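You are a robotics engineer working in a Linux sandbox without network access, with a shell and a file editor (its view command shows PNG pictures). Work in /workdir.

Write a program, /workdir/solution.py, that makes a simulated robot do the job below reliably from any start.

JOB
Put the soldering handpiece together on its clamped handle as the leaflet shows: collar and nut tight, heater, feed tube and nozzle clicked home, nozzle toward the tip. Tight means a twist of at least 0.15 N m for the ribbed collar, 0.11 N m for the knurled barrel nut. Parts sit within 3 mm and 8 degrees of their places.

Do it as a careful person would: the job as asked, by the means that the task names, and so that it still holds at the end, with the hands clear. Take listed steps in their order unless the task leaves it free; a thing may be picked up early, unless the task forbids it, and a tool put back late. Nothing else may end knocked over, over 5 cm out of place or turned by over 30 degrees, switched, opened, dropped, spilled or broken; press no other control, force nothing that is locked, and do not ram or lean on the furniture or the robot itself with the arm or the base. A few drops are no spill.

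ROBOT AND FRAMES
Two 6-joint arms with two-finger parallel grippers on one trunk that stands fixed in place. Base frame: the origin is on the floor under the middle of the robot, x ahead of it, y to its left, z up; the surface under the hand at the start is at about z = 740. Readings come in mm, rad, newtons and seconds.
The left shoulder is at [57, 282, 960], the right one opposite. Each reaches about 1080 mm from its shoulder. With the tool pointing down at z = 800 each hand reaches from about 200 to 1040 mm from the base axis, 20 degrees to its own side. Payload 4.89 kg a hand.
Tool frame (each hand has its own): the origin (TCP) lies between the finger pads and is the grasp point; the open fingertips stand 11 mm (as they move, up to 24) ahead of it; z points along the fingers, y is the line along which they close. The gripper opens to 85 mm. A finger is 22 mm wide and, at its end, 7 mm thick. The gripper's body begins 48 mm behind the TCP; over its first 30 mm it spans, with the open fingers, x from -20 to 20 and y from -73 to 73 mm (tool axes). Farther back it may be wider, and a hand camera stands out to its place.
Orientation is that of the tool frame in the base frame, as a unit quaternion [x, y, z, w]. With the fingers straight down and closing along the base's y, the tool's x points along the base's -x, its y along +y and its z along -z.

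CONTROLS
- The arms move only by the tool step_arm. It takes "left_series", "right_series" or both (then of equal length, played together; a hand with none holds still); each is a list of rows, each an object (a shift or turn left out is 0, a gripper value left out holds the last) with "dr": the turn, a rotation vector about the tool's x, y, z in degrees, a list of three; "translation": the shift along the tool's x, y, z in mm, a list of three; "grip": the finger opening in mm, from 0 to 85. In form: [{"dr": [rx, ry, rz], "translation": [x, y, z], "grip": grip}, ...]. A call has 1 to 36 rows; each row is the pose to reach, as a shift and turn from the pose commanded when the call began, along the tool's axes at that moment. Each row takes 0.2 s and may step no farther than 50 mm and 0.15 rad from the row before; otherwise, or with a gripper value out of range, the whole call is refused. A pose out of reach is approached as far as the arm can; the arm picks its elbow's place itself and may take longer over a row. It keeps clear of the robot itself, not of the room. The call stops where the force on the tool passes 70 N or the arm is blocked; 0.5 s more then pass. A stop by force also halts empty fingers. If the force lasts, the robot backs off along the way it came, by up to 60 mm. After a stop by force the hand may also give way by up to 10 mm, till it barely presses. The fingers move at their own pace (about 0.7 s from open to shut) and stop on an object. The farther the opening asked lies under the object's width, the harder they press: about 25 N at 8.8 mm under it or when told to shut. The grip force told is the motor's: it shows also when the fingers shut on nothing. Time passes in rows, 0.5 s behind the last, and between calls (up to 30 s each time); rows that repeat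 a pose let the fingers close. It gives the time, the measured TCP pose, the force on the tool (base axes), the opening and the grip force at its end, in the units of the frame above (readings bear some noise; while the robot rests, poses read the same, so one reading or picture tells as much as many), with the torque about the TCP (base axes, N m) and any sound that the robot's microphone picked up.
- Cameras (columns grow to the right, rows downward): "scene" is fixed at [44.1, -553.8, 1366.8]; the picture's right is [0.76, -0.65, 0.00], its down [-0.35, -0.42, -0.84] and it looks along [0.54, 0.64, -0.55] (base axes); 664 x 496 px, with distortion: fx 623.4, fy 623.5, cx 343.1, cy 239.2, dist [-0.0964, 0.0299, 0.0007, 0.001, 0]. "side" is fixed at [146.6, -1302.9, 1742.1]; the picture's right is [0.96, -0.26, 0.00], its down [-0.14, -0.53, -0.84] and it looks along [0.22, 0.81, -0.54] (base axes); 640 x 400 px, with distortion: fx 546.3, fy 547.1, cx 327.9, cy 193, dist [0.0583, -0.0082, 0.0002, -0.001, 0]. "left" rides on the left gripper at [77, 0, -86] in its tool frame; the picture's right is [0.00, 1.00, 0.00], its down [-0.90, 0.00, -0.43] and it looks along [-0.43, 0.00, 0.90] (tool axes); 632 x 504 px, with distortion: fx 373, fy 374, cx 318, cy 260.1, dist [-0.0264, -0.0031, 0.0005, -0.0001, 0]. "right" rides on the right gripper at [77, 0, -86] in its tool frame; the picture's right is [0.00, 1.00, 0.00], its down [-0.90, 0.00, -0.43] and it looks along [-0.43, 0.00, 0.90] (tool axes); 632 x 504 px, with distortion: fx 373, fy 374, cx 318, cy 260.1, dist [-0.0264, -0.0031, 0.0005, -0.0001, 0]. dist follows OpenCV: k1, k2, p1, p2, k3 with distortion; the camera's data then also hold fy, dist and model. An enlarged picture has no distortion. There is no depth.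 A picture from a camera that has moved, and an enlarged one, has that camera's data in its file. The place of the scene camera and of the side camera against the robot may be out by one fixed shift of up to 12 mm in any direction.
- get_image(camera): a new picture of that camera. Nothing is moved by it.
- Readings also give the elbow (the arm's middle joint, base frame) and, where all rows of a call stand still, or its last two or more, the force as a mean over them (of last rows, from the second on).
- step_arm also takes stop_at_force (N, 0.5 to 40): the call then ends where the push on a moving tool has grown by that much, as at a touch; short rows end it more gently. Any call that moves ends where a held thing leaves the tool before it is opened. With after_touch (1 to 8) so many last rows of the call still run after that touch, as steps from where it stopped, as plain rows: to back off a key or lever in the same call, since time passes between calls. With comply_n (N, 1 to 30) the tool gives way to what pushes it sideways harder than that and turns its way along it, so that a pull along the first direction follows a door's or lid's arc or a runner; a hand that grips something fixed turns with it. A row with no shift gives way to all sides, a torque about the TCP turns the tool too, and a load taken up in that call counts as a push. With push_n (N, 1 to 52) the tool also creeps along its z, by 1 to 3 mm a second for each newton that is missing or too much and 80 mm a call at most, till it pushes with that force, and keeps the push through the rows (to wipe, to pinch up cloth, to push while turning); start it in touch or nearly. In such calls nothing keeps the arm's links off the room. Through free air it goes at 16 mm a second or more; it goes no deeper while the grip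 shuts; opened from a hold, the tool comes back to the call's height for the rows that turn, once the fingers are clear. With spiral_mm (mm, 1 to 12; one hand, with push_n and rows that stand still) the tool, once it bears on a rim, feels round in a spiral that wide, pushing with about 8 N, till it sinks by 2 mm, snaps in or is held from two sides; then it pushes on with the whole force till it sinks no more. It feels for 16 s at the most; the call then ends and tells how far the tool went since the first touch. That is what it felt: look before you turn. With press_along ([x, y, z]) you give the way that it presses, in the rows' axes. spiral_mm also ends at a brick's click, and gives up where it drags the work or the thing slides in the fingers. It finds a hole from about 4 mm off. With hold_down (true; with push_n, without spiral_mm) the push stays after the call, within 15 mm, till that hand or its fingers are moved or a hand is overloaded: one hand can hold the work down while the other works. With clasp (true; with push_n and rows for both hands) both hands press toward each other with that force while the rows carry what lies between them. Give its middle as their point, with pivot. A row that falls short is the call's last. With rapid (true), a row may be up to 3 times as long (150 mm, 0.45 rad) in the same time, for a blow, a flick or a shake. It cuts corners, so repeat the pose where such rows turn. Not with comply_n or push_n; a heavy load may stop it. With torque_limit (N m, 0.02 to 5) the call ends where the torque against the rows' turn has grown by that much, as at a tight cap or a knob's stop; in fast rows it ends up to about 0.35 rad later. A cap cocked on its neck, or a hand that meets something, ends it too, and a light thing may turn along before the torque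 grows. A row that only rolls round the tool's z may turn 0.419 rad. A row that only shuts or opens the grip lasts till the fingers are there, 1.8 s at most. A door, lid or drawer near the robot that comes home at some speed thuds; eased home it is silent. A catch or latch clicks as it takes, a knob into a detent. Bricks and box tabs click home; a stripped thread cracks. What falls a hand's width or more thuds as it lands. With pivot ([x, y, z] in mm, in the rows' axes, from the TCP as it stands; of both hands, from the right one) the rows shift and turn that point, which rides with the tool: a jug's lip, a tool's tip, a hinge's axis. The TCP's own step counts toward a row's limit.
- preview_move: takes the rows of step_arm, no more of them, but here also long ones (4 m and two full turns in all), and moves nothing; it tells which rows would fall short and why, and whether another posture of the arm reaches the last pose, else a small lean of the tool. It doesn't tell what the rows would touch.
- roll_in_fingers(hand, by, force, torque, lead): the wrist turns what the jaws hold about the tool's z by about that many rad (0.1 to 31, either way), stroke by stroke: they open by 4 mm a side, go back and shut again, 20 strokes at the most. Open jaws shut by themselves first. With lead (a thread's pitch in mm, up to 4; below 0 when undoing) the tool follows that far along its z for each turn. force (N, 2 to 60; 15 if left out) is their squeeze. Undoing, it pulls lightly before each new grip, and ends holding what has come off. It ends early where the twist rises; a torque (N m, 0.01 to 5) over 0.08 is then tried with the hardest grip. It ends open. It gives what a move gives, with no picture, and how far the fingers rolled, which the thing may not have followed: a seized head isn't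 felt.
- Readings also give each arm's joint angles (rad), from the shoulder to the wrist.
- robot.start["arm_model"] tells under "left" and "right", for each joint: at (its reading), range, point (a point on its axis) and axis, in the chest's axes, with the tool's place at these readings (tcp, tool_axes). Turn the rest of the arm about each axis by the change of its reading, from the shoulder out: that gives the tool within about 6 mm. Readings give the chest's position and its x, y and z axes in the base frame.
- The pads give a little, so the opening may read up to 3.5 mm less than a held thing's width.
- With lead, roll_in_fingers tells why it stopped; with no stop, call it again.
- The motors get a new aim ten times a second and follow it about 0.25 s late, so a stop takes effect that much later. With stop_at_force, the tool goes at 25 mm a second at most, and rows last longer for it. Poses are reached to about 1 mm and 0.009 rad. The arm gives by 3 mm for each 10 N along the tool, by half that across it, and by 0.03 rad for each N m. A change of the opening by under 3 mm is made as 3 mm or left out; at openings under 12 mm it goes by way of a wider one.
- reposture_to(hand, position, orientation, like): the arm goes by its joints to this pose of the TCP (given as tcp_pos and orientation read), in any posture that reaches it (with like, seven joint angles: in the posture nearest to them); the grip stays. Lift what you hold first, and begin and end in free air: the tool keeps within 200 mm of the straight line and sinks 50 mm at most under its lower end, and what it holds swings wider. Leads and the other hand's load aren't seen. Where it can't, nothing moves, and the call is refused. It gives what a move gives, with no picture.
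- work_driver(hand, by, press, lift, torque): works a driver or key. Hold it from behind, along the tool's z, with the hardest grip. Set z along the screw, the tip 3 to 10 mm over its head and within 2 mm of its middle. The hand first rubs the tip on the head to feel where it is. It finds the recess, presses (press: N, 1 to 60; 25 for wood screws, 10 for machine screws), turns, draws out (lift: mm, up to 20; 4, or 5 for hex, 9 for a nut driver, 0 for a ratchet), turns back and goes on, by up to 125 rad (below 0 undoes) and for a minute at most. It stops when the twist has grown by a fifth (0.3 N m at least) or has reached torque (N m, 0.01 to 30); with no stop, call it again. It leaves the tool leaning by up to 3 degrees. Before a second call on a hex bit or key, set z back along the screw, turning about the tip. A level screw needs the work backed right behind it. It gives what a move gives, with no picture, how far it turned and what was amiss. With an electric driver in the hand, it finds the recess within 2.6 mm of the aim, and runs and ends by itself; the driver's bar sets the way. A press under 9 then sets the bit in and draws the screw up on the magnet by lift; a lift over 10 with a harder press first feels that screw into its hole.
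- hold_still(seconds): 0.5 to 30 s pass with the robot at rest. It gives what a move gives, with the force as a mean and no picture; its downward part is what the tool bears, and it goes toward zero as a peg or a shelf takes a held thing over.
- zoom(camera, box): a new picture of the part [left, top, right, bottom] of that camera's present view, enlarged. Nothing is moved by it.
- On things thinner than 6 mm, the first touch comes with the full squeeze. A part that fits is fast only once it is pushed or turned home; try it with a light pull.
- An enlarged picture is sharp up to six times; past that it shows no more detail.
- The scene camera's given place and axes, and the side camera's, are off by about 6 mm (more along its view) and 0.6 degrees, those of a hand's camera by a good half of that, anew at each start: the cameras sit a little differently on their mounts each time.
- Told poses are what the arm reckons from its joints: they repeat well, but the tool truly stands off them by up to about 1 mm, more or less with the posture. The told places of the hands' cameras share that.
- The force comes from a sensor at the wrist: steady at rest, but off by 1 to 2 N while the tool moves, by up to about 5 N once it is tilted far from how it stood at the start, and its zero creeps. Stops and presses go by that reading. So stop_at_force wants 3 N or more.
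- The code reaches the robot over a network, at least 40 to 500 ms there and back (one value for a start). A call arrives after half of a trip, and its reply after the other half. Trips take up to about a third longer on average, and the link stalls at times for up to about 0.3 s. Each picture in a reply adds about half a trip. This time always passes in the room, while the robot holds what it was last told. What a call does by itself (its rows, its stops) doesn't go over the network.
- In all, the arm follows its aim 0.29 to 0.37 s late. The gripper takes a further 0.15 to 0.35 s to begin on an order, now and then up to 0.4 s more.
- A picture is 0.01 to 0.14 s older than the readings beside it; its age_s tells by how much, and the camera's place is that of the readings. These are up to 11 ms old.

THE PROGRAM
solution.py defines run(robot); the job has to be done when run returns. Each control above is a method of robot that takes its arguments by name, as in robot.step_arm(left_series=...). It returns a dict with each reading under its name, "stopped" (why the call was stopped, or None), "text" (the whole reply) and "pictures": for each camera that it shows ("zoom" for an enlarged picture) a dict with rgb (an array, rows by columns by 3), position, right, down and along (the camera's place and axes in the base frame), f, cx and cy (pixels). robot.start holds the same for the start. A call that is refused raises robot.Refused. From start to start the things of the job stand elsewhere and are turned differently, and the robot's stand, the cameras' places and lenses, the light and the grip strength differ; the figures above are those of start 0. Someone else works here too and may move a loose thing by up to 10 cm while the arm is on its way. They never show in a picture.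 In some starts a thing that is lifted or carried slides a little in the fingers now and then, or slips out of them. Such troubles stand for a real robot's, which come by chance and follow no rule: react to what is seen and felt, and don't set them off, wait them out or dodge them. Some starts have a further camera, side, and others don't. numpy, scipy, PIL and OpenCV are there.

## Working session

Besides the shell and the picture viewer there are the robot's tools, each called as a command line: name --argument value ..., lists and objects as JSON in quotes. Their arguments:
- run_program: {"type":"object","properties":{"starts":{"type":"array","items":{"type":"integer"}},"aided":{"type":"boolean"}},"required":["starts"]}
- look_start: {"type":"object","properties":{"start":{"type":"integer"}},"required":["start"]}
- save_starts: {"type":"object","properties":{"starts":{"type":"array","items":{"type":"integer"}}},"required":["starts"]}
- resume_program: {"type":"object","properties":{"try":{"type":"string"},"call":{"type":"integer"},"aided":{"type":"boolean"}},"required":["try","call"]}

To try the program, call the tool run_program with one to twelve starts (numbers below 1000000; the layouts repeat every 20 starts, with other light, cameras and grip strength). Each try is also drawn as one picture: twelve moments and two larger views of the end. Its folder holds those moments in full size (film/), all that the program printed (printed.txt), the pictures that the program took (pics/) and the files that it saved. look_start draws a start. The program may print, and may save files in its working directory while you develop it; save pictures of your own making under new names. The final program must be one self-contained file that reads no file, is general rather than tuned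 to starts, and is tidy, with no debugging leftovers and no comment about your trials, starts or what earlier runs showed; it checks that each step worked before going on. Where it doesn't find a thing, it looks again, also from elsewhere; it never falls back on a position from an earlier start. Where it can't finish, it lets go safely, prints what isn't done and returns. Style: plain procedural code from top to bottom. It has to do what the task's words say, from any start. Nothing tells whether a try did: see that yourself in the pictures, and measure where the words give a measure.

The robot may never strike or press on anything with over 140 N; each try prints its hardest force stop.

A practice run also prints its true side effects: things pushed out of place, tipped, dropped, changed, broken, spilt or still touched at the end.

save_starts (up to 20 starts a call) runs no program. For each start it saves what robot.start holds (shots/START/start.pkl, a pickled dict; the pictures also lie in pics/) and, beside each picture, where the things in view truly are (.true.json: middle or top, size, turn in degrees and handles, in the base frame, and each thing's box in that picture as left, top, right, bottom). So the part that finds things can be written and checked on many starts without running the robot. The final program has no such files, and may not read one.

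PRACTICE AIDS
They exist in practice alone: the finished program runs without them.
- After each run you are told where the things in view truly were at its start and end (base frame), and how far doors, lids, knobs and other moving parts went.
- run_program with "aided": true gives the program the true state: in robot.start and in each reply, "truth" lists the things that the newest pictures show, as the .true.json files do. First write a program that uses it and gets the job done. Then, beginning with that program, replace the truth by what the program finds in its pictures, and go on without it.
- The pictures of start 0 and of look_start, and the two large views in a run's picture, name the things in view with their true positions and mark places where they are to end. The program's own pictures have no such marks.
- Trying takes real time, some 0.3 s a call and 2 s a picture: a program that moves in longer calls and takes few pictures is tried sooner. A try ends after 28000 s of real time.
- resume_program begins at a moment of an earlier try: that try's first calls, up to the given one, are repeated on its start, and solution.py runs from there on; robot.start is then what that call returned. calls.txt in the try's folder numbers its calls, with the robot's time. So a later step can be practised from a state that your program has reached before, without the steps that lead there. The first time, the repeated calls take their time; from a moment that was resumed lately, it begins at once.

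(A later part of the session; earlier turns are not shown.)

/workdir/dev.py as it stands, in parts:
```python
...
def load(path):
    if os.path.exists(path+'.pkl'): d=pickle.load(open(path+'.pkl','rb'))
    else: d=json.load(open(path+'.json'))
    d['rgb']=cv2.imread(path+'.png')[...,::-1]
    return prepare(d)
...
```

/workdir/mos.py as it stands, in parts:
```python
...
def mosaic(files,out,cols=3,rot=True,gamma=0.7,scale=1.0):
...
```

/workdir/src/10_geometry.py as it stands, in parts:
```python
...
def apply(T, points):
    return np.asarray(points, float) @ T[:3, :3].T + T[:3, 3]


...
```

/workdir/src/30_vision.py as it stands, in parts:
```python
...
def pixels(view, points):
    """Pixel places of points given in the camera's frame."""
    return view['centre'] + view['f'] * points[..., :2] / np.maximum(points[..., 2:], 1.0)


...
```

```bash
cd /workdir && ls shots/0 shots/0/pics; cat tmp/sum.py; python3 tmp/sum.py | head -80; cat mos.py; python3 - <<'E'
import json
d=json.load(open('/workdir/shots/0/pics/000_left.true.json'))
print(json.dumps(d)[:3500])
E
```

```text
shots/0:
pics
start.pkl

shots/0/pics:
000_left.json
000_left.png
000_left.true.json
000_right.json
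000_right.png
000_right.true.json
000_scene.json
000_scene.png
000_scene.true.json
000_side.json
000_side.png
000_side.true.json
import json,glob,pickle
for s in range(20):
    d=pickle.load(open(f'shots/{s}/start.pkl','rb'))
    th={}
    for f in glob.glob(f'shots/{s}/pics/*.true.json'):
        for t in json.load(open(f))['things']: th[t['name']]=t
    print('==',s,d['left_tcp_pos'],d['right_tcp_pos'],d['chest position'],d['pictures']['scene']['position'], list(d['pictures']))
    for n,t in sorted(th.items()):
        if 'potent' in n or 'lead' in n or 'plug' in n: continue
        print('  ',n,t.get('centre'),t.get('size'),t.get('yaw'),t.get('tilt'),t.get('foot_top_z'))
== 0 [541.1, 274.3, 1069.0] [575.0, -212.5, 1043.8] [0.2, 0.0, 960.0] [  44.1 -553.8 1366.8] ['scene', 'right', 'left', 'side']
   bent nozzle [616.0, -160.0, 772.0] [27.0, 10.0, 49.0] 0.0 0 [748.0, 797.0]
   brass spacer [559.0, -130.0, 747.0] [9.0, 9.0, 15.0] -82.0 0 [740.0, 755.0]
   ceramic heater [610.0, 240.0, 787.0] [10.0, 10.0, 78.0] -90.0 0 [748.0, 826.0]
   feed bracket [477.0, -17.0, 744.0] [46.0, 23.0, 8.0] 106.0 0 [740.0, 748.0]
   feed tube [625.0, -100.0, 780.0] [10.0, 10.0, 64.0] -90.0 0 [748.0, 812.0]
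   knurled barrel nut [418.0, -128.0, 747.0] [23.0, 23.0, 15.0] -124.0 0 [740.0, 755.0]
   ribbed collar [633.0, -17.0, 753.0] [25.0, 25.0, 32.0] -8.0 110 [733.0, 773.0]
   soldering tip [550.0, 240.0, 776.0] [9.0, 9.0, 57.0] 90.0 0 [748.0, 805.0]
   steel barrel [590.0, 185.0, 773.0] [15.0, 15.0, 50.0] -31.0 0 [748.0, 798.0]
== 1 [506.5, 240.1, 1039.9] [537.5, -158.5, 1070.3] [0.0, 0.1, 959.8] [ 313.1 -623.9 1365.9] ['scene', 'right', 'left', 'side']
   bent nozzle [666.0, -160.0, 772.0] [27.0, 10.0, 49.0] 0.0 0 [748.0, 797.0]
   brass spacer [460.0, 154.0, 747.0] [9.0, 9.0, 15.0] -122.0 0 [740.0, 755.0]
   ceramic heater [660.0, 240.0, 787.0] [10.0, 10.0, 78.0] -90.0 0 [748.0, 826.0]
   feed bracket [747.0, -110.0, 744.0] [46.0, 23.0, 8.0] -152.0 0 [740.0, 748.0]
   feed tube [675.0, -100.0, 780.0] [10.0, 10.0, 64.0] -90.0 0 [748.0, 812.0]
   knurled barrel nut [701.0, 15.0, 747.0] [23.0, 23.0, 15.0] 151.0 0 [740.0, 755.0]
   ribbed collar [534.0, -39.0, 753.0] [25.0, 25.0, 32.0] -59.0 110 [733.0, 773.0]
   soldering tip [600.0, 240.0, 776.0] [9.0, 9.0, 57.0] 90.0 0 [748.0, 805.0]
   steel barrel [475.0, 44.0, 765.0] [15.0, 15.0, 50.0] 39.0 0 [740.0, 790.0]
== 2 [531.2, 178.6, 1086.8] [704.0, -350.3, 1045.2] [0.0, 0.1, 960.1] [ 157.5 -672.7 1357.6] ['scene', 'right', 'left', 'side']
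   bent nozzle [617.0, -160.0, 772.0] [27.0, 10.0, 49.0] 0.0 0 [748.0, 797.0]
   brass spacer [487.0, 228.0, 747.0] [9.0, 9.0, 15.0] 61.0 0 [740.0, 755.0]
   ceramic heater [610.0, 240.0, 787.0] [10.0, 10.0, 78.0] -90.0 0 [748.0, 826.0]
   feed bracket [616.0, -229.0, 744.0] [46.0, 23.0, 8.0] -106.0 0 [740.0, 748.0]
   feed tube [625.0, -100.0, 780.0] [10.0, 10.0, 64.0] -90.0 0 [748.0, 812.0]
   knurled barrel nut [474.0, -168.0, 747.0] [23.0, 23.0, 15.0] 134.0 0 [740.0, 755.0]
   ribbed collar [405.0, 78.0, 753.0] [25.0, 25.0, 32.0] 90.0 110 [733.0, 773.0]
   soldering tip [550.0, 240.0, 776.0] [9.0, 9.0, 57.0] 90.0 0 [748.0, 805.0]
   steel barrel [692.0, 68.0, 765.0] [15.0, 15.0, 50.0] 170.0 0 [740.0, 790.0]
== 3 [640.1, 490.5, 1116.0] [557.1, -62.2, 1071.2] [0.1, -0.1, 959.9] [ 183.8 -589.7 1090.2] ['scene', 'right', 'left', 'side']
   bent nozzle [616.0, -60.0, 772.0] [27.0, 10.0, 49.0] 0.0 0 [748.0, 797.0]
   brass spacer [542.0, 9.0, 747.0] [9.0, 9.0, 15.0] 95.0 0 [740.0, 755.0]
   ceramic heater [610.0, 340.0, 787.0] [10.0, 10.0, 78.0] -90.0 0 [748.0, 826.0]
   feed bracket [464.0, 181.0, 744.0] [46.0, 23.0, 8.0] -109.0 0 [740.0, 748.0]
   feed tube [625.0, 0.0, 780.0] [10.0, 10.0, 64.0] -90.0 0 [748.0, 812.0]
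   knurled barrel nut [686.0, -1.0, 747.0] [23.0, 23.0, 15.0] -172.0 0 [740.0, 755.0]
   ribbed collar [678.0, -94.0, 753.0] [25.0, 25.0, 32.0] 4.0 110 [733.0, 773.0]
   soldering tip [550.0, 340.0, 776.0] [9.0, 9.0, 57.0] 90.0 0 [748.0, 805.0]
   steel barrel [517.0, 241.0, 765.0] [15.0, 15.0, 50.0] 24.0 0 [740.0, 790.0]
== 4 [510.9, 230.1, 1114.5] [610.6, -118.7, 1069.6] [-0.1, 0.1, 960.1] [ 297.5 -532.9 1456.2] ['scene', 'right', 'left', 'side']
   bent nozzle [616.0, -160.0, 772.0] [27.0, 10.0, 49.0] 0.0 0 [748.0, 797.0]
   brass spacer [666.0, -7.0, 747.0] [9.0, 9.0, 15.0] 19.0 0 [740.0, 755.0]
   ceramic heater [610.0, 240.0, 787.0] [10.0, 10.0, 78.0] -90.0 0 [748.0, 826.0]
   feed bracket [679.0, 53.0, 744.0] [46.0, 23.0, 8.0] 54.0 0 [740.0, 748.0]
   feed tube [625.0, -100.0, 780.0] [10.0, 10.0, 64.0] -90.0 0 [748.0, 812.0]
   knurled barrel nut [622.0, 36.0, 747.0] [23.0, 23.0, 15.0] -172.0 0 [740.0, 755.0]
   leaflet [852.0, -76.0, 873.0] [420.0, 193.0, 265.0] -95.0 0 [740.0, 1005.0]
   ribbed collar [670.0, 116.0, 753.0] [25.0, 25.0, 32.0] -105.0 110 [732.0, 773.0]
   soldering tip [550.0, 240.0, 776.0] [9.0, 9.0, 57.0] 90.0 0 [748.0, 805.0]
   steel barrel [673.0, 313.0, 765.0] [15.0, 15.0, 50.0] 140.0 0 [740.0, 790.0]
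== 5 [633.7, 218.5, 1047.5] [655.4, -359.3, 1087.9] [-0.1, -0.1, 960.1] [ 126.6 -677.6 1371. ] ['scene', 'right', 'left', 'side']
   bent nozzle [667.0, -160.0, 772.0] [27.0, 10.0, 49.0] 0.0 0 [748.0, 797.0]
   brass spacer [437.0, 183.0, 747.0] [9.0, 9.0, 15.0] 98.0 0 [740.0, 755.0]
   ceramic heater [660.0, 240.0, 787.0] [10.0, 10.0, 78.0] -90.0 0 [748.0, 826.0]
   feed bracket [761.0, -233.0, 744.0] [46.0, 23.0, 8.0] 144.0 0 [740.0, 748.0]
   feed tube [675.0, -100.0, 780.0] [10.0, 10.0, 64.0] -90.0 0 [748.0, 812.0]
   knurled barrel nut [430.0, -224.0, 747.0] [23.0, 23.0, 15.0] 116.0 0 [740.0, 755.0]
   leaflet [863.0, 100.0, 873.0] [420.0, 193.0, 265.0] -74.0 0 [740.0, 1005.0]
   ribbed collar [672.0, 74.0, 753.0] [25.0, 25.0, 32.0] 163.0 110 [734.0, 772.0]
   soldering tip [600.0, 240.0, 776.0] [9.0, 9.0, 57.0] 90.0 0 [748.0, 805.0]
   steel barrel [426.0, -35.0, 765.0] [15.0, 15.0, 50.0] -154.0 0 [740.0, 790.0]
== 6 [669.1, 299.0, 1078.3] [505.6, -242.0, 1085.6] [-0.0, -0.1, 960.0] [ 322.2 -623.5 1366.9] ['scene', 'right', 'left', 'side']
   bent nozzle [616.0, -160.0, 772.0] [27.0, 10.0, 49.0] 0.0 0 [748.0, 797.0]
   brass spacer [423.0, -73.0, 747.0] [9.0, 9.0, 15.0] 48.0 0 [740.0, 755.0]
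   ceramic heater [610.0, 240.0, 787.0] [10.0, 10.0, 78.0] -90.0 0 [748.0, 826.0]
   feed bracket [676.0, 73.0, 744.0] [46.0, 23.0, 8.0] 97.0 0 [740.0, 748.0]
   feed tube [625.0, -100.0, 780.0] [10.0, 10.0, 64.0] -90.0 0 [748.0, 812.0]
   knurled barrel nut [638.0, -244.0, 747.0] [23.0, 23.0, 15.0] -106.0 0 [740.0, 755.0]
   ribbed collar [366.0, 0.0, 753.0] [25.0, 25.0, 32.0] -105.0 110 [733.0, 772.0]
   soldering tip [550.0, 240.0, 776.0] [9.0, 9.0, 57.0] 90.0 0 [748.0, 805.0]
   steel barrel [709.0, 131.0, 765.0] [15.0, 15.0, 50.0] -118.0 0 [740.0, 790.0]
   tub of rivets [871.0, 409.0, 769.0] [52.0, 52.0, 58.0] -77.0 0 [740.0, 798.0]
== 7 [659.9, 377.2, 1043.7] [544.3, -134.3, 1119.8] [-0.1, -0.1, 960.1] [ 208.1 -256.9 1544. ] ['scene', 'right', 'left', 'side']
   bent nozzle [616.0, -160.0, 772.0] [27.0, 10.0, 49.0] 0.0 0 [748.0, 797.0]
   brass spacer [462.0, 161.0, 747.0] [9.0, 9.0, 15.0] -26.0 0 [740.0, 755.0]
   ceramic heater [610.0, 240.0, 787.0] [10.0, 10.0, 78.0] -90.0 0 [748.0, 826.0]
   feed bracket [654.0, 9.0, 744.0] [46.0, 23.0, 8.0] 171.0 0 [740.0, 748.0]
   feed tube [625.0, -100.0, 780.0] [10.0, 10.0, 64.0] -90.0 0 [748.0, 812.0]
   knurled barrel nut [681.0, 85.0, 747.0] [23.0, 23.0, 15.0] -147.0 0 [740.0, 755.0]
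import sys,cv2,numpy as np
def mosaic(files,out,cols=3,rot=True,gamma=0.7,scale=1.0):
    ims=[]
    for f in files:
        im=cv2.imread(f)
        if rot: im=im[::-1,::-1]
        im=(255*(im/255.)**gamma).astype(np.uint8)
        c=np.zeros((504,664 if im.shape[1]>632 else 632,3),np.uint8); c[:im.shape[0],:im.shape[1]]=im[:504,:c.shape[1]]
        c=c[:,:632].copy()
        cv2.putText(c,f.split('/')[-1][:-4],(5,20),0,0.6,(0,255,255),2)
        ims.append(cv2.resize(c,None,fx=scale,fy=scale,interpolation=cv2.INTER_AREA))
    while len(ims)%cols: ims.append(ims[0]*0)
    cv2.imwrite(out,np.vstack([np.hstack(ims[i:i+cols]) for i in range(0,len(ims),cols)]))
if __name__=='__main__':
    import argparse
    a=argparse.ArgumentParser(); a.add_argument('dir'); a.add_argument('names',nargs='+'); a.add_argument('-c',type=int,default=3); a.add_argument('-s',type=float,default=1); a.add_argument('-n',action='store_true'); a.add_argument('-o',default='tmp/m.png'); a.add_argument('-g',type=float,default=.7)
    a=a.parse_args()
    import glob
    fs=[]
    for n in a.names: fs+=sorted(glob.glob(f'{a.dir}/{n}.png'))
    mosaic(fs,a.o,a.c,not a.n,a.g,a.s)
{"time_s": 0.0, "things": [{"name": "feed bracket", "centre": [477.0, -17.0, 744.0], "size": [46.0, 23.0, 8.0], "yaw": 106.0, "tilt": 0, "foot_top_z": [740.0, 748.0], "box": [12, 90, 57, 119]}, {"name": "brass spacer", "centre": [559.0, -130.0, 747.0], "size": [9.0, 9.0, 15.0], "yaw": -82.0, "tilt": 0, "foot_top_z": [740.0, 755.0]}, {"name": "soldering tip", "centre": [550.0, 240.0, 776.0], "size": [9.0, 9.0, 57.0], "yaw": 90.0, "tilt": 0, "foot_top_z": [748.0, 805.0], "box": [275, 165, 287, 183]}, {"name": "steel barrel", "centre": [590.0, 185.0, 773.0], "size": [15.0, 15.0, 50.0], "yaw": -31.0, "tilt": 0, "foot_top_z": [748.0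, 798.0], "box": [221, 199, 244, 226]}, {"name": "ceramic heater", "centre": [610.0, 240.0, 787.0], "size": [10.0, 10.0, 78.0], "yaw": -90.0, "tilt": 0, "foot_top_z": [748.0, 826.0], "box": [276, 220, 289, 251]}, {"name": "ribbed collar", "centre": [633.0, -17.0, 753.0], "size": [25.0, 25.0, 32.0], "yaw": -8.0, "tilt": 110, "foot_top_z": [733.0, 773.0], "box": [59, 228, 87, 255]}, {"name": "knurled barrel nut", "centre": [418.0, -128.0, 747.0], "size": [23.0, 23.0, 15.0], "yaw": -124.0, "tilt": 0, "foot_top_z": [740.0, 755.0]}, {"name": "feed tube", "centre": [625.0, -100.0, 780.0], "size": [10.0, 10.0, 64.0], "yaw": -90.0, "tilt": 0, "foot_top_z": [748.0, 812.0], "box": [-13, 235, 5, 249]}, {"name": "bent nozzle", "centre": [616.0, -160.0, 772.0], "size": [27.0, 10.0, 49.0], "yaw": 0.0, "tilt": 0, "foot_top_z": [748.0, 797.0]}, {"name": "orange-banded potentiometer", "centre": [529.0, -313.0, 761.0], "size": [24.0, 50.0, 32.0], "yaw": -90.0, "tilt": 0, "foot_top_z": [745.0, 778.0]}, {"name": "orange-sleeved lead", "centre": [637.0, -313.0, 760.0], "corners": [[554.0, -313.0, 776.0], [554.0, -313.0, 776.0], [719.0, -317.0, 745.0], [719.0, -317.0, 745.0]], "top_z": 777.0}, {"name": "blue-banded potentiometer", "centre": [529.0, -359.0, 761.0], "size": [24.0, 50.0, 32.0], "yaw": -90.0, "tilt": 0, "foot_top_z": [745.0, 778.0]}, {"name": "blue-sleeved lead", "centre": [637.0, -359.0, 760.0], "corners": [[554.0, -359.0, 776.0], [554.0, -359.0, 776.0], [719.0, -354.0, 745.0], [719.0, -354.0, 745.0]], "top_z": 777.0}, {"name": "purple-banded potentiometer", "centre": [529.0, -405.0, 761.0], "size": [24.0, 50.0, 32.0], "yaw": -90.0, "tilt": 0, "foot_top_z": [745.0, 778.0]}, {"name": "purple-sleeved lead", "centre": [637.0, -405.0, 760.0], "corners": [[554.0, -405.0, 776.0], [554.0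, -405.0, 776.0], [719.0, -408.0, 745.0], [719.0, -408.0, 745.0]], "top_z": 777.0}, {"name": "three-way plug", "centre": [740.0, -317.0, 745.0], "size": [15.0, 10.0, 25.0], "yaw": -90.0, "tilt": 90, "foot_top_z": [740.0, 751.0]}]}Traceback (most recent call last):
  File "/workdir/tmp/sum.py", line 10, in <module>
    print('  ',n,t.get('centre'),t.get('size'),t.get('yaw'),t.get('tilt'),t.get('foot_top_z'))
    ~~~~~^^^^^^^^^^^^^^^^^^^^^^^^^^^^^^^^^^^^^^^^^^^^^^^^^^^^^^^^^^^^^^^^^^^^^^^^^^^^^^^^^^^^^
BrokenPipeError: [Errno 32] Broken pipe
```

View /workdir/tmp/scenes0.png

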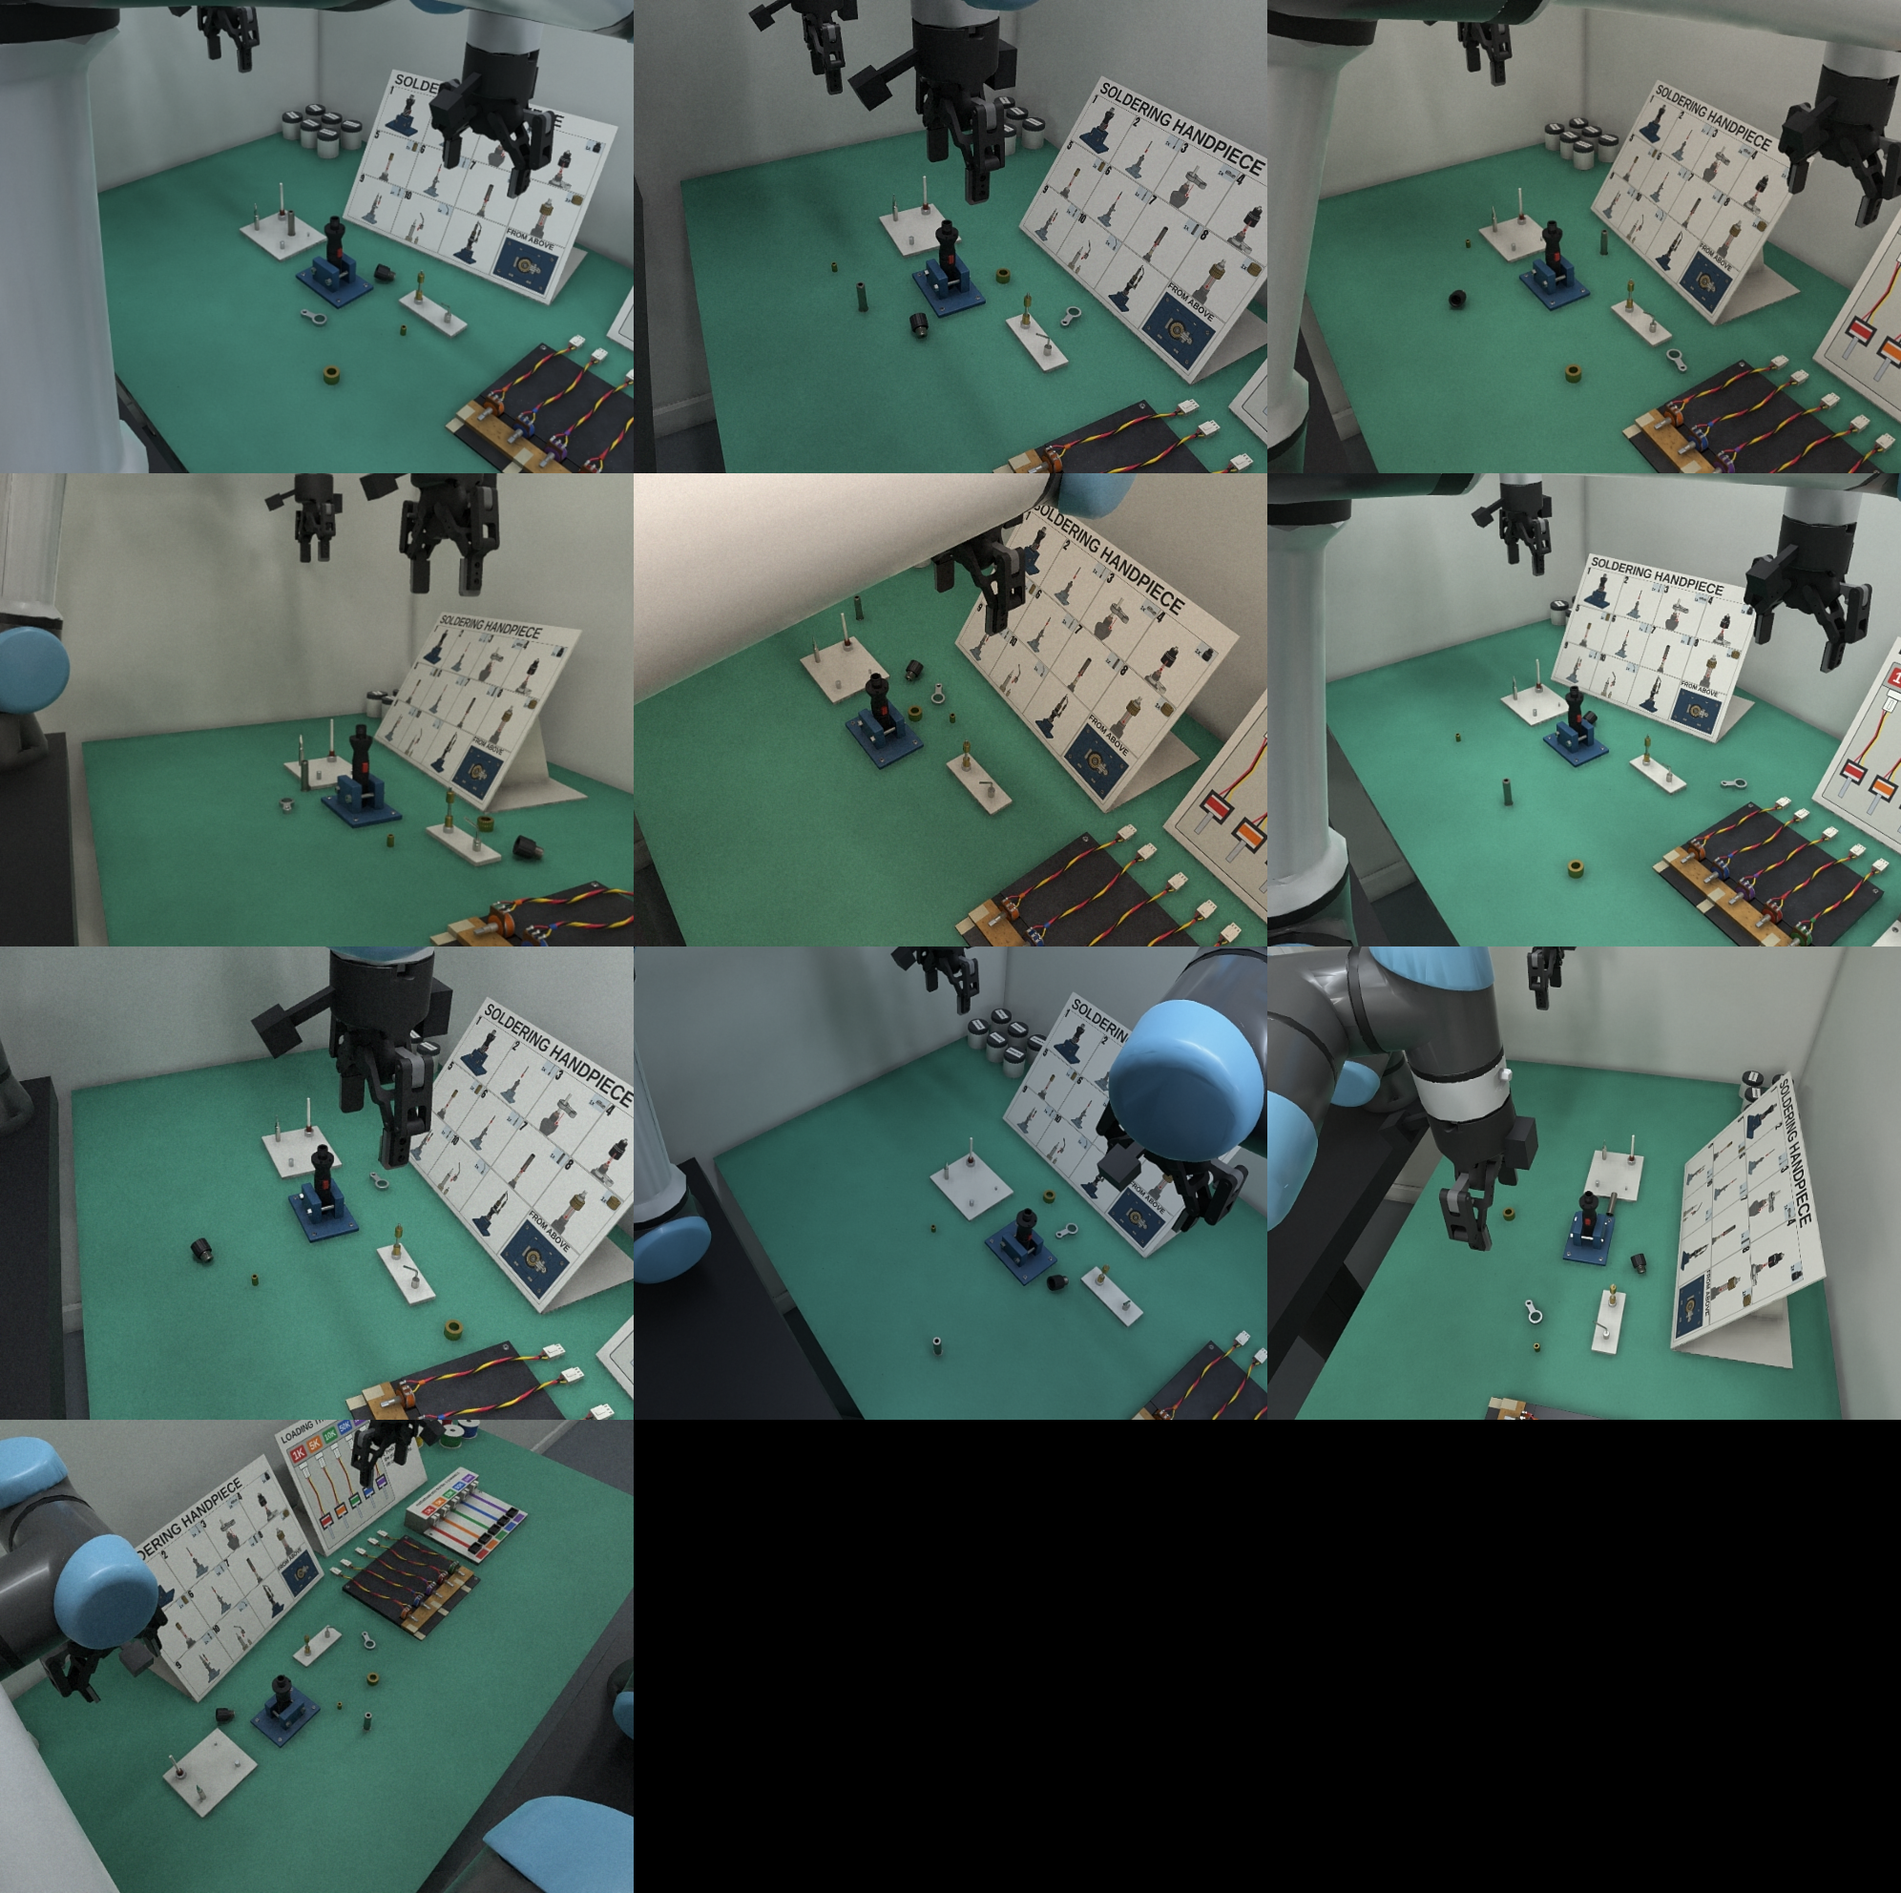

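```bash
cd /workdir && python3 - <<'E'
import mos
mos.mosaic([f'shots/{s}/pics/000_{h}.png' for s in (0,8,12) for h in ('left','right')],'tmp/m.png',cols=2)
E
ls runs/013_start13 runs/013_start13/pics | head -40; cat runs/013_start13/pics/$(ls runs/013_start13/pics | grep zoom | grep json | head -1); stat -c '%y %n' runs/013_start13/*.pkl | sort | sed -n '1p;$p'
```

```text
runs/013_start13:
calls.txt
d004_cal.jpg
d006_cal.jpg
d007_cal.jpg
d009_cal.jpg
d011_cal.jpg
d013_cal.jpg
d017_cal.jpg
d019_cal.jpg
d020_cal.jpg
d022_cal.jpg
d024_cal.jpg
d026_cal.jpg
d029_pick.jpg
d036_gauge.jpg
d037_gauge.jpg
d039_gauge.jpg
d040_gauge.jpg
d042_gauge.jpg
d043_gauge.jpg
d045_gauge.jpg
d046_gauge.jpg
d048_gauge.jpg
d049_gauge.jpg
d055_exam.jpg
d058_pick.jpg
d065_gauge.jpg
d066_gauge.jpg
d069_gauge.jpg
d070_gauge.jpg
d072_gauge.jpg
d073_gauge.jpg
d075_gauge.jpg
d076_gauge.jpg
d078_gauge.jpg
d079_gauge.jpg
d081_gauge.jpg
d082_gauge.jpg
d084_gauge.jpg
{"position": [603.8, 93.1, 997.4], "right": [0.8386, -0.5448, -0.0031], "down": [-0.4909, -0.7581, 0.4293], "along": [-0.2363, -0.3585, -0.9032], "f": 1205.7, "cx": 316.5, "cy": 172.2, "age_s": 0.023}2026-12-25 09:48:43.260603631 +0000 runs/013_start13/v004.pkl
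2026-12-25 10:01:16.498590803 +0000 runs/013_start13/v134.pkl
```

View /workdir/tmp/m.png

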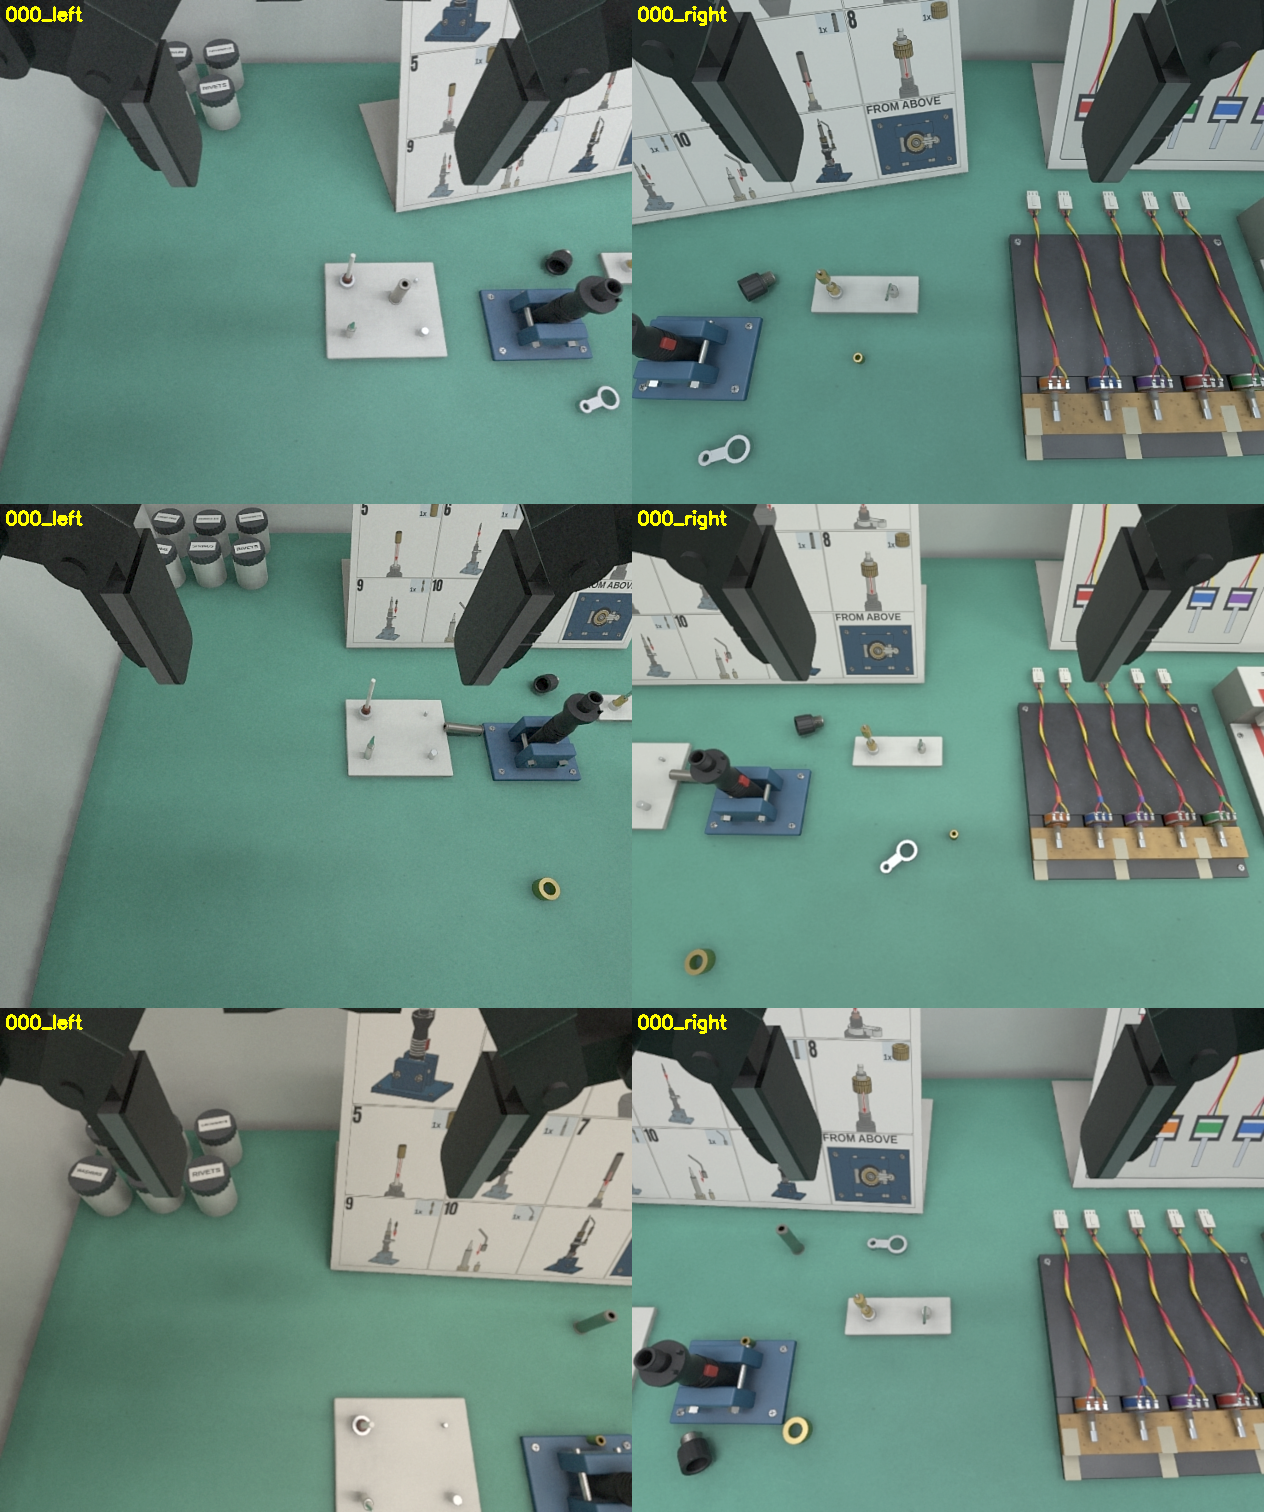

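```bash
cd /workdir && for r in 013 014; do d=$(ls -d runs/${r}*); stat -c '%Y %n' $d/v*.pkl $d/s*.pkl | sort -n | awk 'NR==1{t=$1} {printf "%d:%s ", $1-t, substr($2,18)}'; echo; done; grep snap runs/014*/printed.txt; sed -n 1,40p runs/013*/calls.txt | cut -c1-150; nproc; ps aux --sort=-%cpu | head -5
```

```text
0:v004.pkl 7:v006.pkl 10:v007.pkl 16:v009.pkl 23:v011.pkl 28:v013.pkl 41:v017.pkl 47:v019.pkl 50:v020.pkl 58:v022.pkl 64:v024.pkl 70:s026_calibrated.pkl 70:v026.pkl 85:v029.pkl 118:v036.pkl 119:v037.pkl 127:v039.pkl 128:v040.pkl 135:v042.pkl 136:v043.pkl 142:v045.pkl 144:v046.pkl 150:v048.pkl 152:s049_aligned_heater.pkl 152:v049.pkl 182:v055.pkl 183:s055_placed_heater.pkl 202:v058.pkl 241:v065.pkl 242:v066.pkl 258:v069.pkl 260:v070.pkl 266:v072.pkl 268:v073.pkl 274:v075.pkl 275:v076.pkl 282:v078.pkl 284:v079.pkl 290:v081.pkl 292:v082.pkl 298:v084.pkl 300:v085.pkl 301:s085_aligned_bracket.pkl 320:v090.pkl 321:s090_placed_bracket.pkl 344:v093.pkl 382:s102_staged.pkl 382:v102.pkl 398:v105.pkl 439:v112.pkl 441:v113.pkl 447:v115.pkl 449:s116_aligned_collar.pkl 449:v116.pkl 478:v121.pkl 479:s121_placed_collar.pkl 490:s123_toscrew.pkl 590:v125.pkl 687:v128.pkl 719:v131.pkl 753:v134.pkl 
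0:v126.pkl 29:v133.pkl 31:v134.pkl 36:v136.pkl 37:v137.pkl 42:v139.pkl 44:v140.pkl 49:v142.pkl 50:v143.pkl 51:s143_aligned_spacer.pkl 72:v148.pkl 73:s148_placed_spacer.pkl 87:v152.pkl 119:v159.pkl 120:v160.pkl 128:v162.pkl 129:v163.pkl 130:s163_aligned_tip.pkl 152:s168_placed_tip.pkl 152:v168.pkl 165:v171.pkl 200:v178.pkl 201:v179.pkl 206:v181.pkl 208:v182.pkl 214:v184.pkl 215:v185.pkl 216:s185_aligned_barrel.pkl 249:s190_placed_barrel.pkl 249:v190.pkl 270:v193.pkl 307:v201.pkl 308:v202.pkl 314:v204.pkl 316:v205.pkl 329:v208.pkl 330:v209.pkl 331:s209_aligned_nut.pkl 364:s214_placed_nut.pkl 364:v214.pkl 372:s216_toscrew.pkl 791:v224.pkl 792:s224_screwed.pkl 808:v227.pkl 841:v234.pkl 843:v235.pkl 851:v237.pkl 852:v238.pkl 859:v240.pkl 860:v241.pkl 866:v243.pkl 868:v244.pkl 869:s244_aligned_tube.pkl 919:v249.pkl 920:s249_placed_tube.pkl 936:v252.pkl 980:v259.pkl 982:v260.pkl 983:s260_aligned_nozzle.pkl 1037:s265_placed_nozzle.pkl 1037:v265.pkl 
== snap aligned_spacer call 143 t 377.1 cpu 4
== snap placed_spacer call 148 t 388.0 cpu 5
== snap aligned_tip call 163 t 413.3 cpu 7
== snap placed_tip call 168 t 422.6 cpu 7
== snap aligned_barrel call 185 t 446.9 cpu 10
== snap placed_barrel call 190 t 460.9 cpu 11
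== snap aligned_nut call 209 t 493.1 cpu 16
== snap placed_nut call 214 t 505.4 cpu 17
== snap toscrew call 216 t 510.8 cpu 17
== snap screwed call 224 t 637.5 cpu 17
== snap aligned_tube call 244 t 667.7 cpu 23
   #246 t=678 step_arm {'right_series': 24, 'stop_at_force': 25} [558.1, -1.2, 913.4] F [-2.4, -1.9, 17.2] w 10.1 | heard: snap
== snap placed_tube call 249 t 680.9 cpu 24
== snap aligned_nozzle call 260 t 707.5 cpu 27
   #262 t=717 step_arm {'right_series': 24, 'stop_at_force': 25} [560.4, 1.1, 933.9] F [0.2, -0.8, 6.0] w 10.5 | heard: snap
== snap placed_nozzle call 265 t 719.8 cpu 27
1 2.2 s step_arm
2 7.5 s step_arm
3 8.4 s step_arm
4 8.4 s zoom
5 12.5 s step_arm
6 12.5 s zoom
7 12.9 s zoom
8 16.6 s step_arm
9 16.7 s zoom
10 20.4 s step_arm
11 20.5 s zoom
12 22.8 s step_arm
13 22.8 s zoom
14 26.4 s step_arm
15 30.5 s step_arm
16 31.4 s step_arm
17 31.5 s zoom
18 35.3 s step_arm
19 35.3 s zoom
20 35.6 s zoom
21 39.5 s step_arm
22 39.5 s zoom
23 43.4 s step_arm
24 43.4 s zoom
25 45.8 s step_arm
26 45.9 s zoom
27 50.3 s step_arm
28 54.6 s step_arm
29 54.7 s zoom
30 55.8 s step_arm
31 59.1 s step_arm
32 60.4 s step_arm
33 61.7 s step_arm
34 66.0 s step_arm
35 69.9 s step_arm
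36 69.9 s zoom
37 70.0 s zoom
38 72.0 s step_arm
39 72.0 s zoom
40 72.2 s zoom
2
USER       PID %CPU %MEM    VSZ   RSS TTY      STAT START   TIME COMMAND
root         1  0.2  0.2  61960 11292 ?        S<Ll 08:30   0:15 /process_api --firecracker-init --addr 0.0.0.0:2024 --max-ws-buffer-size 32768 --block-local-connections --log-vsock-port 5002 --control-vsock-port 5001 --listen-vsock-port 2024 --tcp-readiness-only --auth-required
root      2571  0.0  0.0      0     0 ?        I    10:37   0:00 [kdamond.0]
root        43  0.0  0.0      0     0 ?        SN   08:30   0:03 [khugepaged]
```

```bash
cd /workdir
python3 - <<'E'
import json,glob,numpy as np
rows=[]
for s in range(20):
    th={}
    for f in glob.glob(f'/workdir/shots/{s}/pics/*.true.json'):
        for t in json.load(open(f))['things']: th[t['name']]=t
    h=np.array(th['ceramic heater']['centre'][:2])-(50,210)
    r={n:(np.array(th[n]['centre'][:2])-h).astype(int).tolist() for n in ('feed bracket','ribbed collar','brass spacer','steel barrel','knurled barrel nut') if n in th}
    print(s,h,*r.values()); rows+=list(r.values())
print(np.min(rows,0),np.max(rows,0))
E
cat > tmp/f0.py <<'E'
from dev import *
v=load('shots/0/pics/000_right'); v['eye']=v['told']
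rgb=v['rgb'].astype(float); red=(rgb[...,0]>1.8*rgb[...,1])&(rgb[...,0]>80)
ys,xs=np.nonzero(red); k=(xs>560)&(ys<200); print(xs[k].min(),xs[k].max(),ys[k].min(),ys[k].max())
for z in range(50,95,5): print(z,pixels(v,apply(inv(v['eye']),[560,30-13,740+z])))
E
PYTHONPATH=. python3 tmp/f0.py
```

```text
0 [560.  30.] [-83, -47] [73, -47] [-1, -160] [30, 155] [-142, -158]
1 [610.  30.] [137, -140] [-76, -69] [-150, 124] [-135, 14] [91, -15]
2 [560.  30.] [56, -259] [-155, 48] [-73, 198] [132, 38] [-86, -198]
3 [560. 130.] [-96, 51] [118, -224] [-18, -121] [-43, 111] [126, -131]
4 [560.  30.] [119, 23] [110, 86] [106, -37] [113, 283] [62, 6]
5 [610.  30.] [151, -263] [62, 44] [-173, 153] [-184, -65] [-180, -254]
6 [560.  30.] [116, 43] [-194, -30] [-137, -103] [149, 101] [78, -274]
7 [560.  30.] [94, -21] [8, -88] [-98, 131] [-223, -56] [121, 55]
8 [610. 130.] [-64, -168] [100, -46] [-40, -229] [28, 85] [-167, 24]
9 [560.  30.] [-4, -239] [81, 78] [-64, -81] [-130, -82] [-73, -170]
10 [660. 130.] [-161, -139] [126, -57] [-131, 229] [96, 48] [-111, 38]
11 [660.  80.] [-131, -218] [159, -81] [116, 170] [-18, -149] [-85, 39]
12 [560.  30.] [149, -143] [-63, 21] [35, -11] [147, -38] [-45, -71]
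13 [560.  30.] [129, 6] [124, -50] [-149, -58] [-47, -97] [-10, -185]
14 [560.  30.] [107, -62] [-231, -55] [-105, 299] [159, 285] [-71, -81]
15 [560.  30.] [-229, 35] [145, -252] [-57, -176] [76, -73] [-175, -172]
16 [560.  80.] [80, -4] [-124, -154] [-129, 80] [-6, 149] [-143, -53]
17 [560.  30.] [84, -7] [-144, -162] [-121, 55] [97, -62] [-200, -110]
18 [660.  80.] [101, -51] [101, -246] [-88, 199] [119, 89] [6, -151]
19 [660.  30.] [86, 50] [-70, 75] [115, -117] [127, 221] [-101, 14]
[-231 -274] [159 299]Traceback (most recent call last):
  File "/workdir/tmp/f0.py", line 1, in <module>
    from dev import *
  File "/workdir/dev.py", line 2, in <module>
    for f in sorted(glob.glob('/workdir/src/[0-8]*.py')): exec(compile(open(f).read(),f,'exec'))
                                                          ~~~~^^^^^^^^^^^^^^^^^^^^^^^^^^^^^^^^^^
  File "/workdir/src/00_head.py", line 6, in <module>
    import cv2
ModuleNotFoundError: No module named 'cv2'
```

```bash
cd /workdir && cat > py <<'E'
#!/bin/bash
cd /workdir; PYTHONPATH=$PYTHONPATH:/workdir exec python3 "$@"
E
chmod +x py; ./py tmp/f0.py
```

```text
594 607 154 163
50 [575.44 158.86]
55 [578.97 159.91]
60 [582.6  160.99]
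65 [586.33 162.09]
70 [590.16 163.23]
75 [594.11 164.4 ]
80 [598.18 165.61]
85 [602.36 166.85]
90 [606.68 168.13]
```

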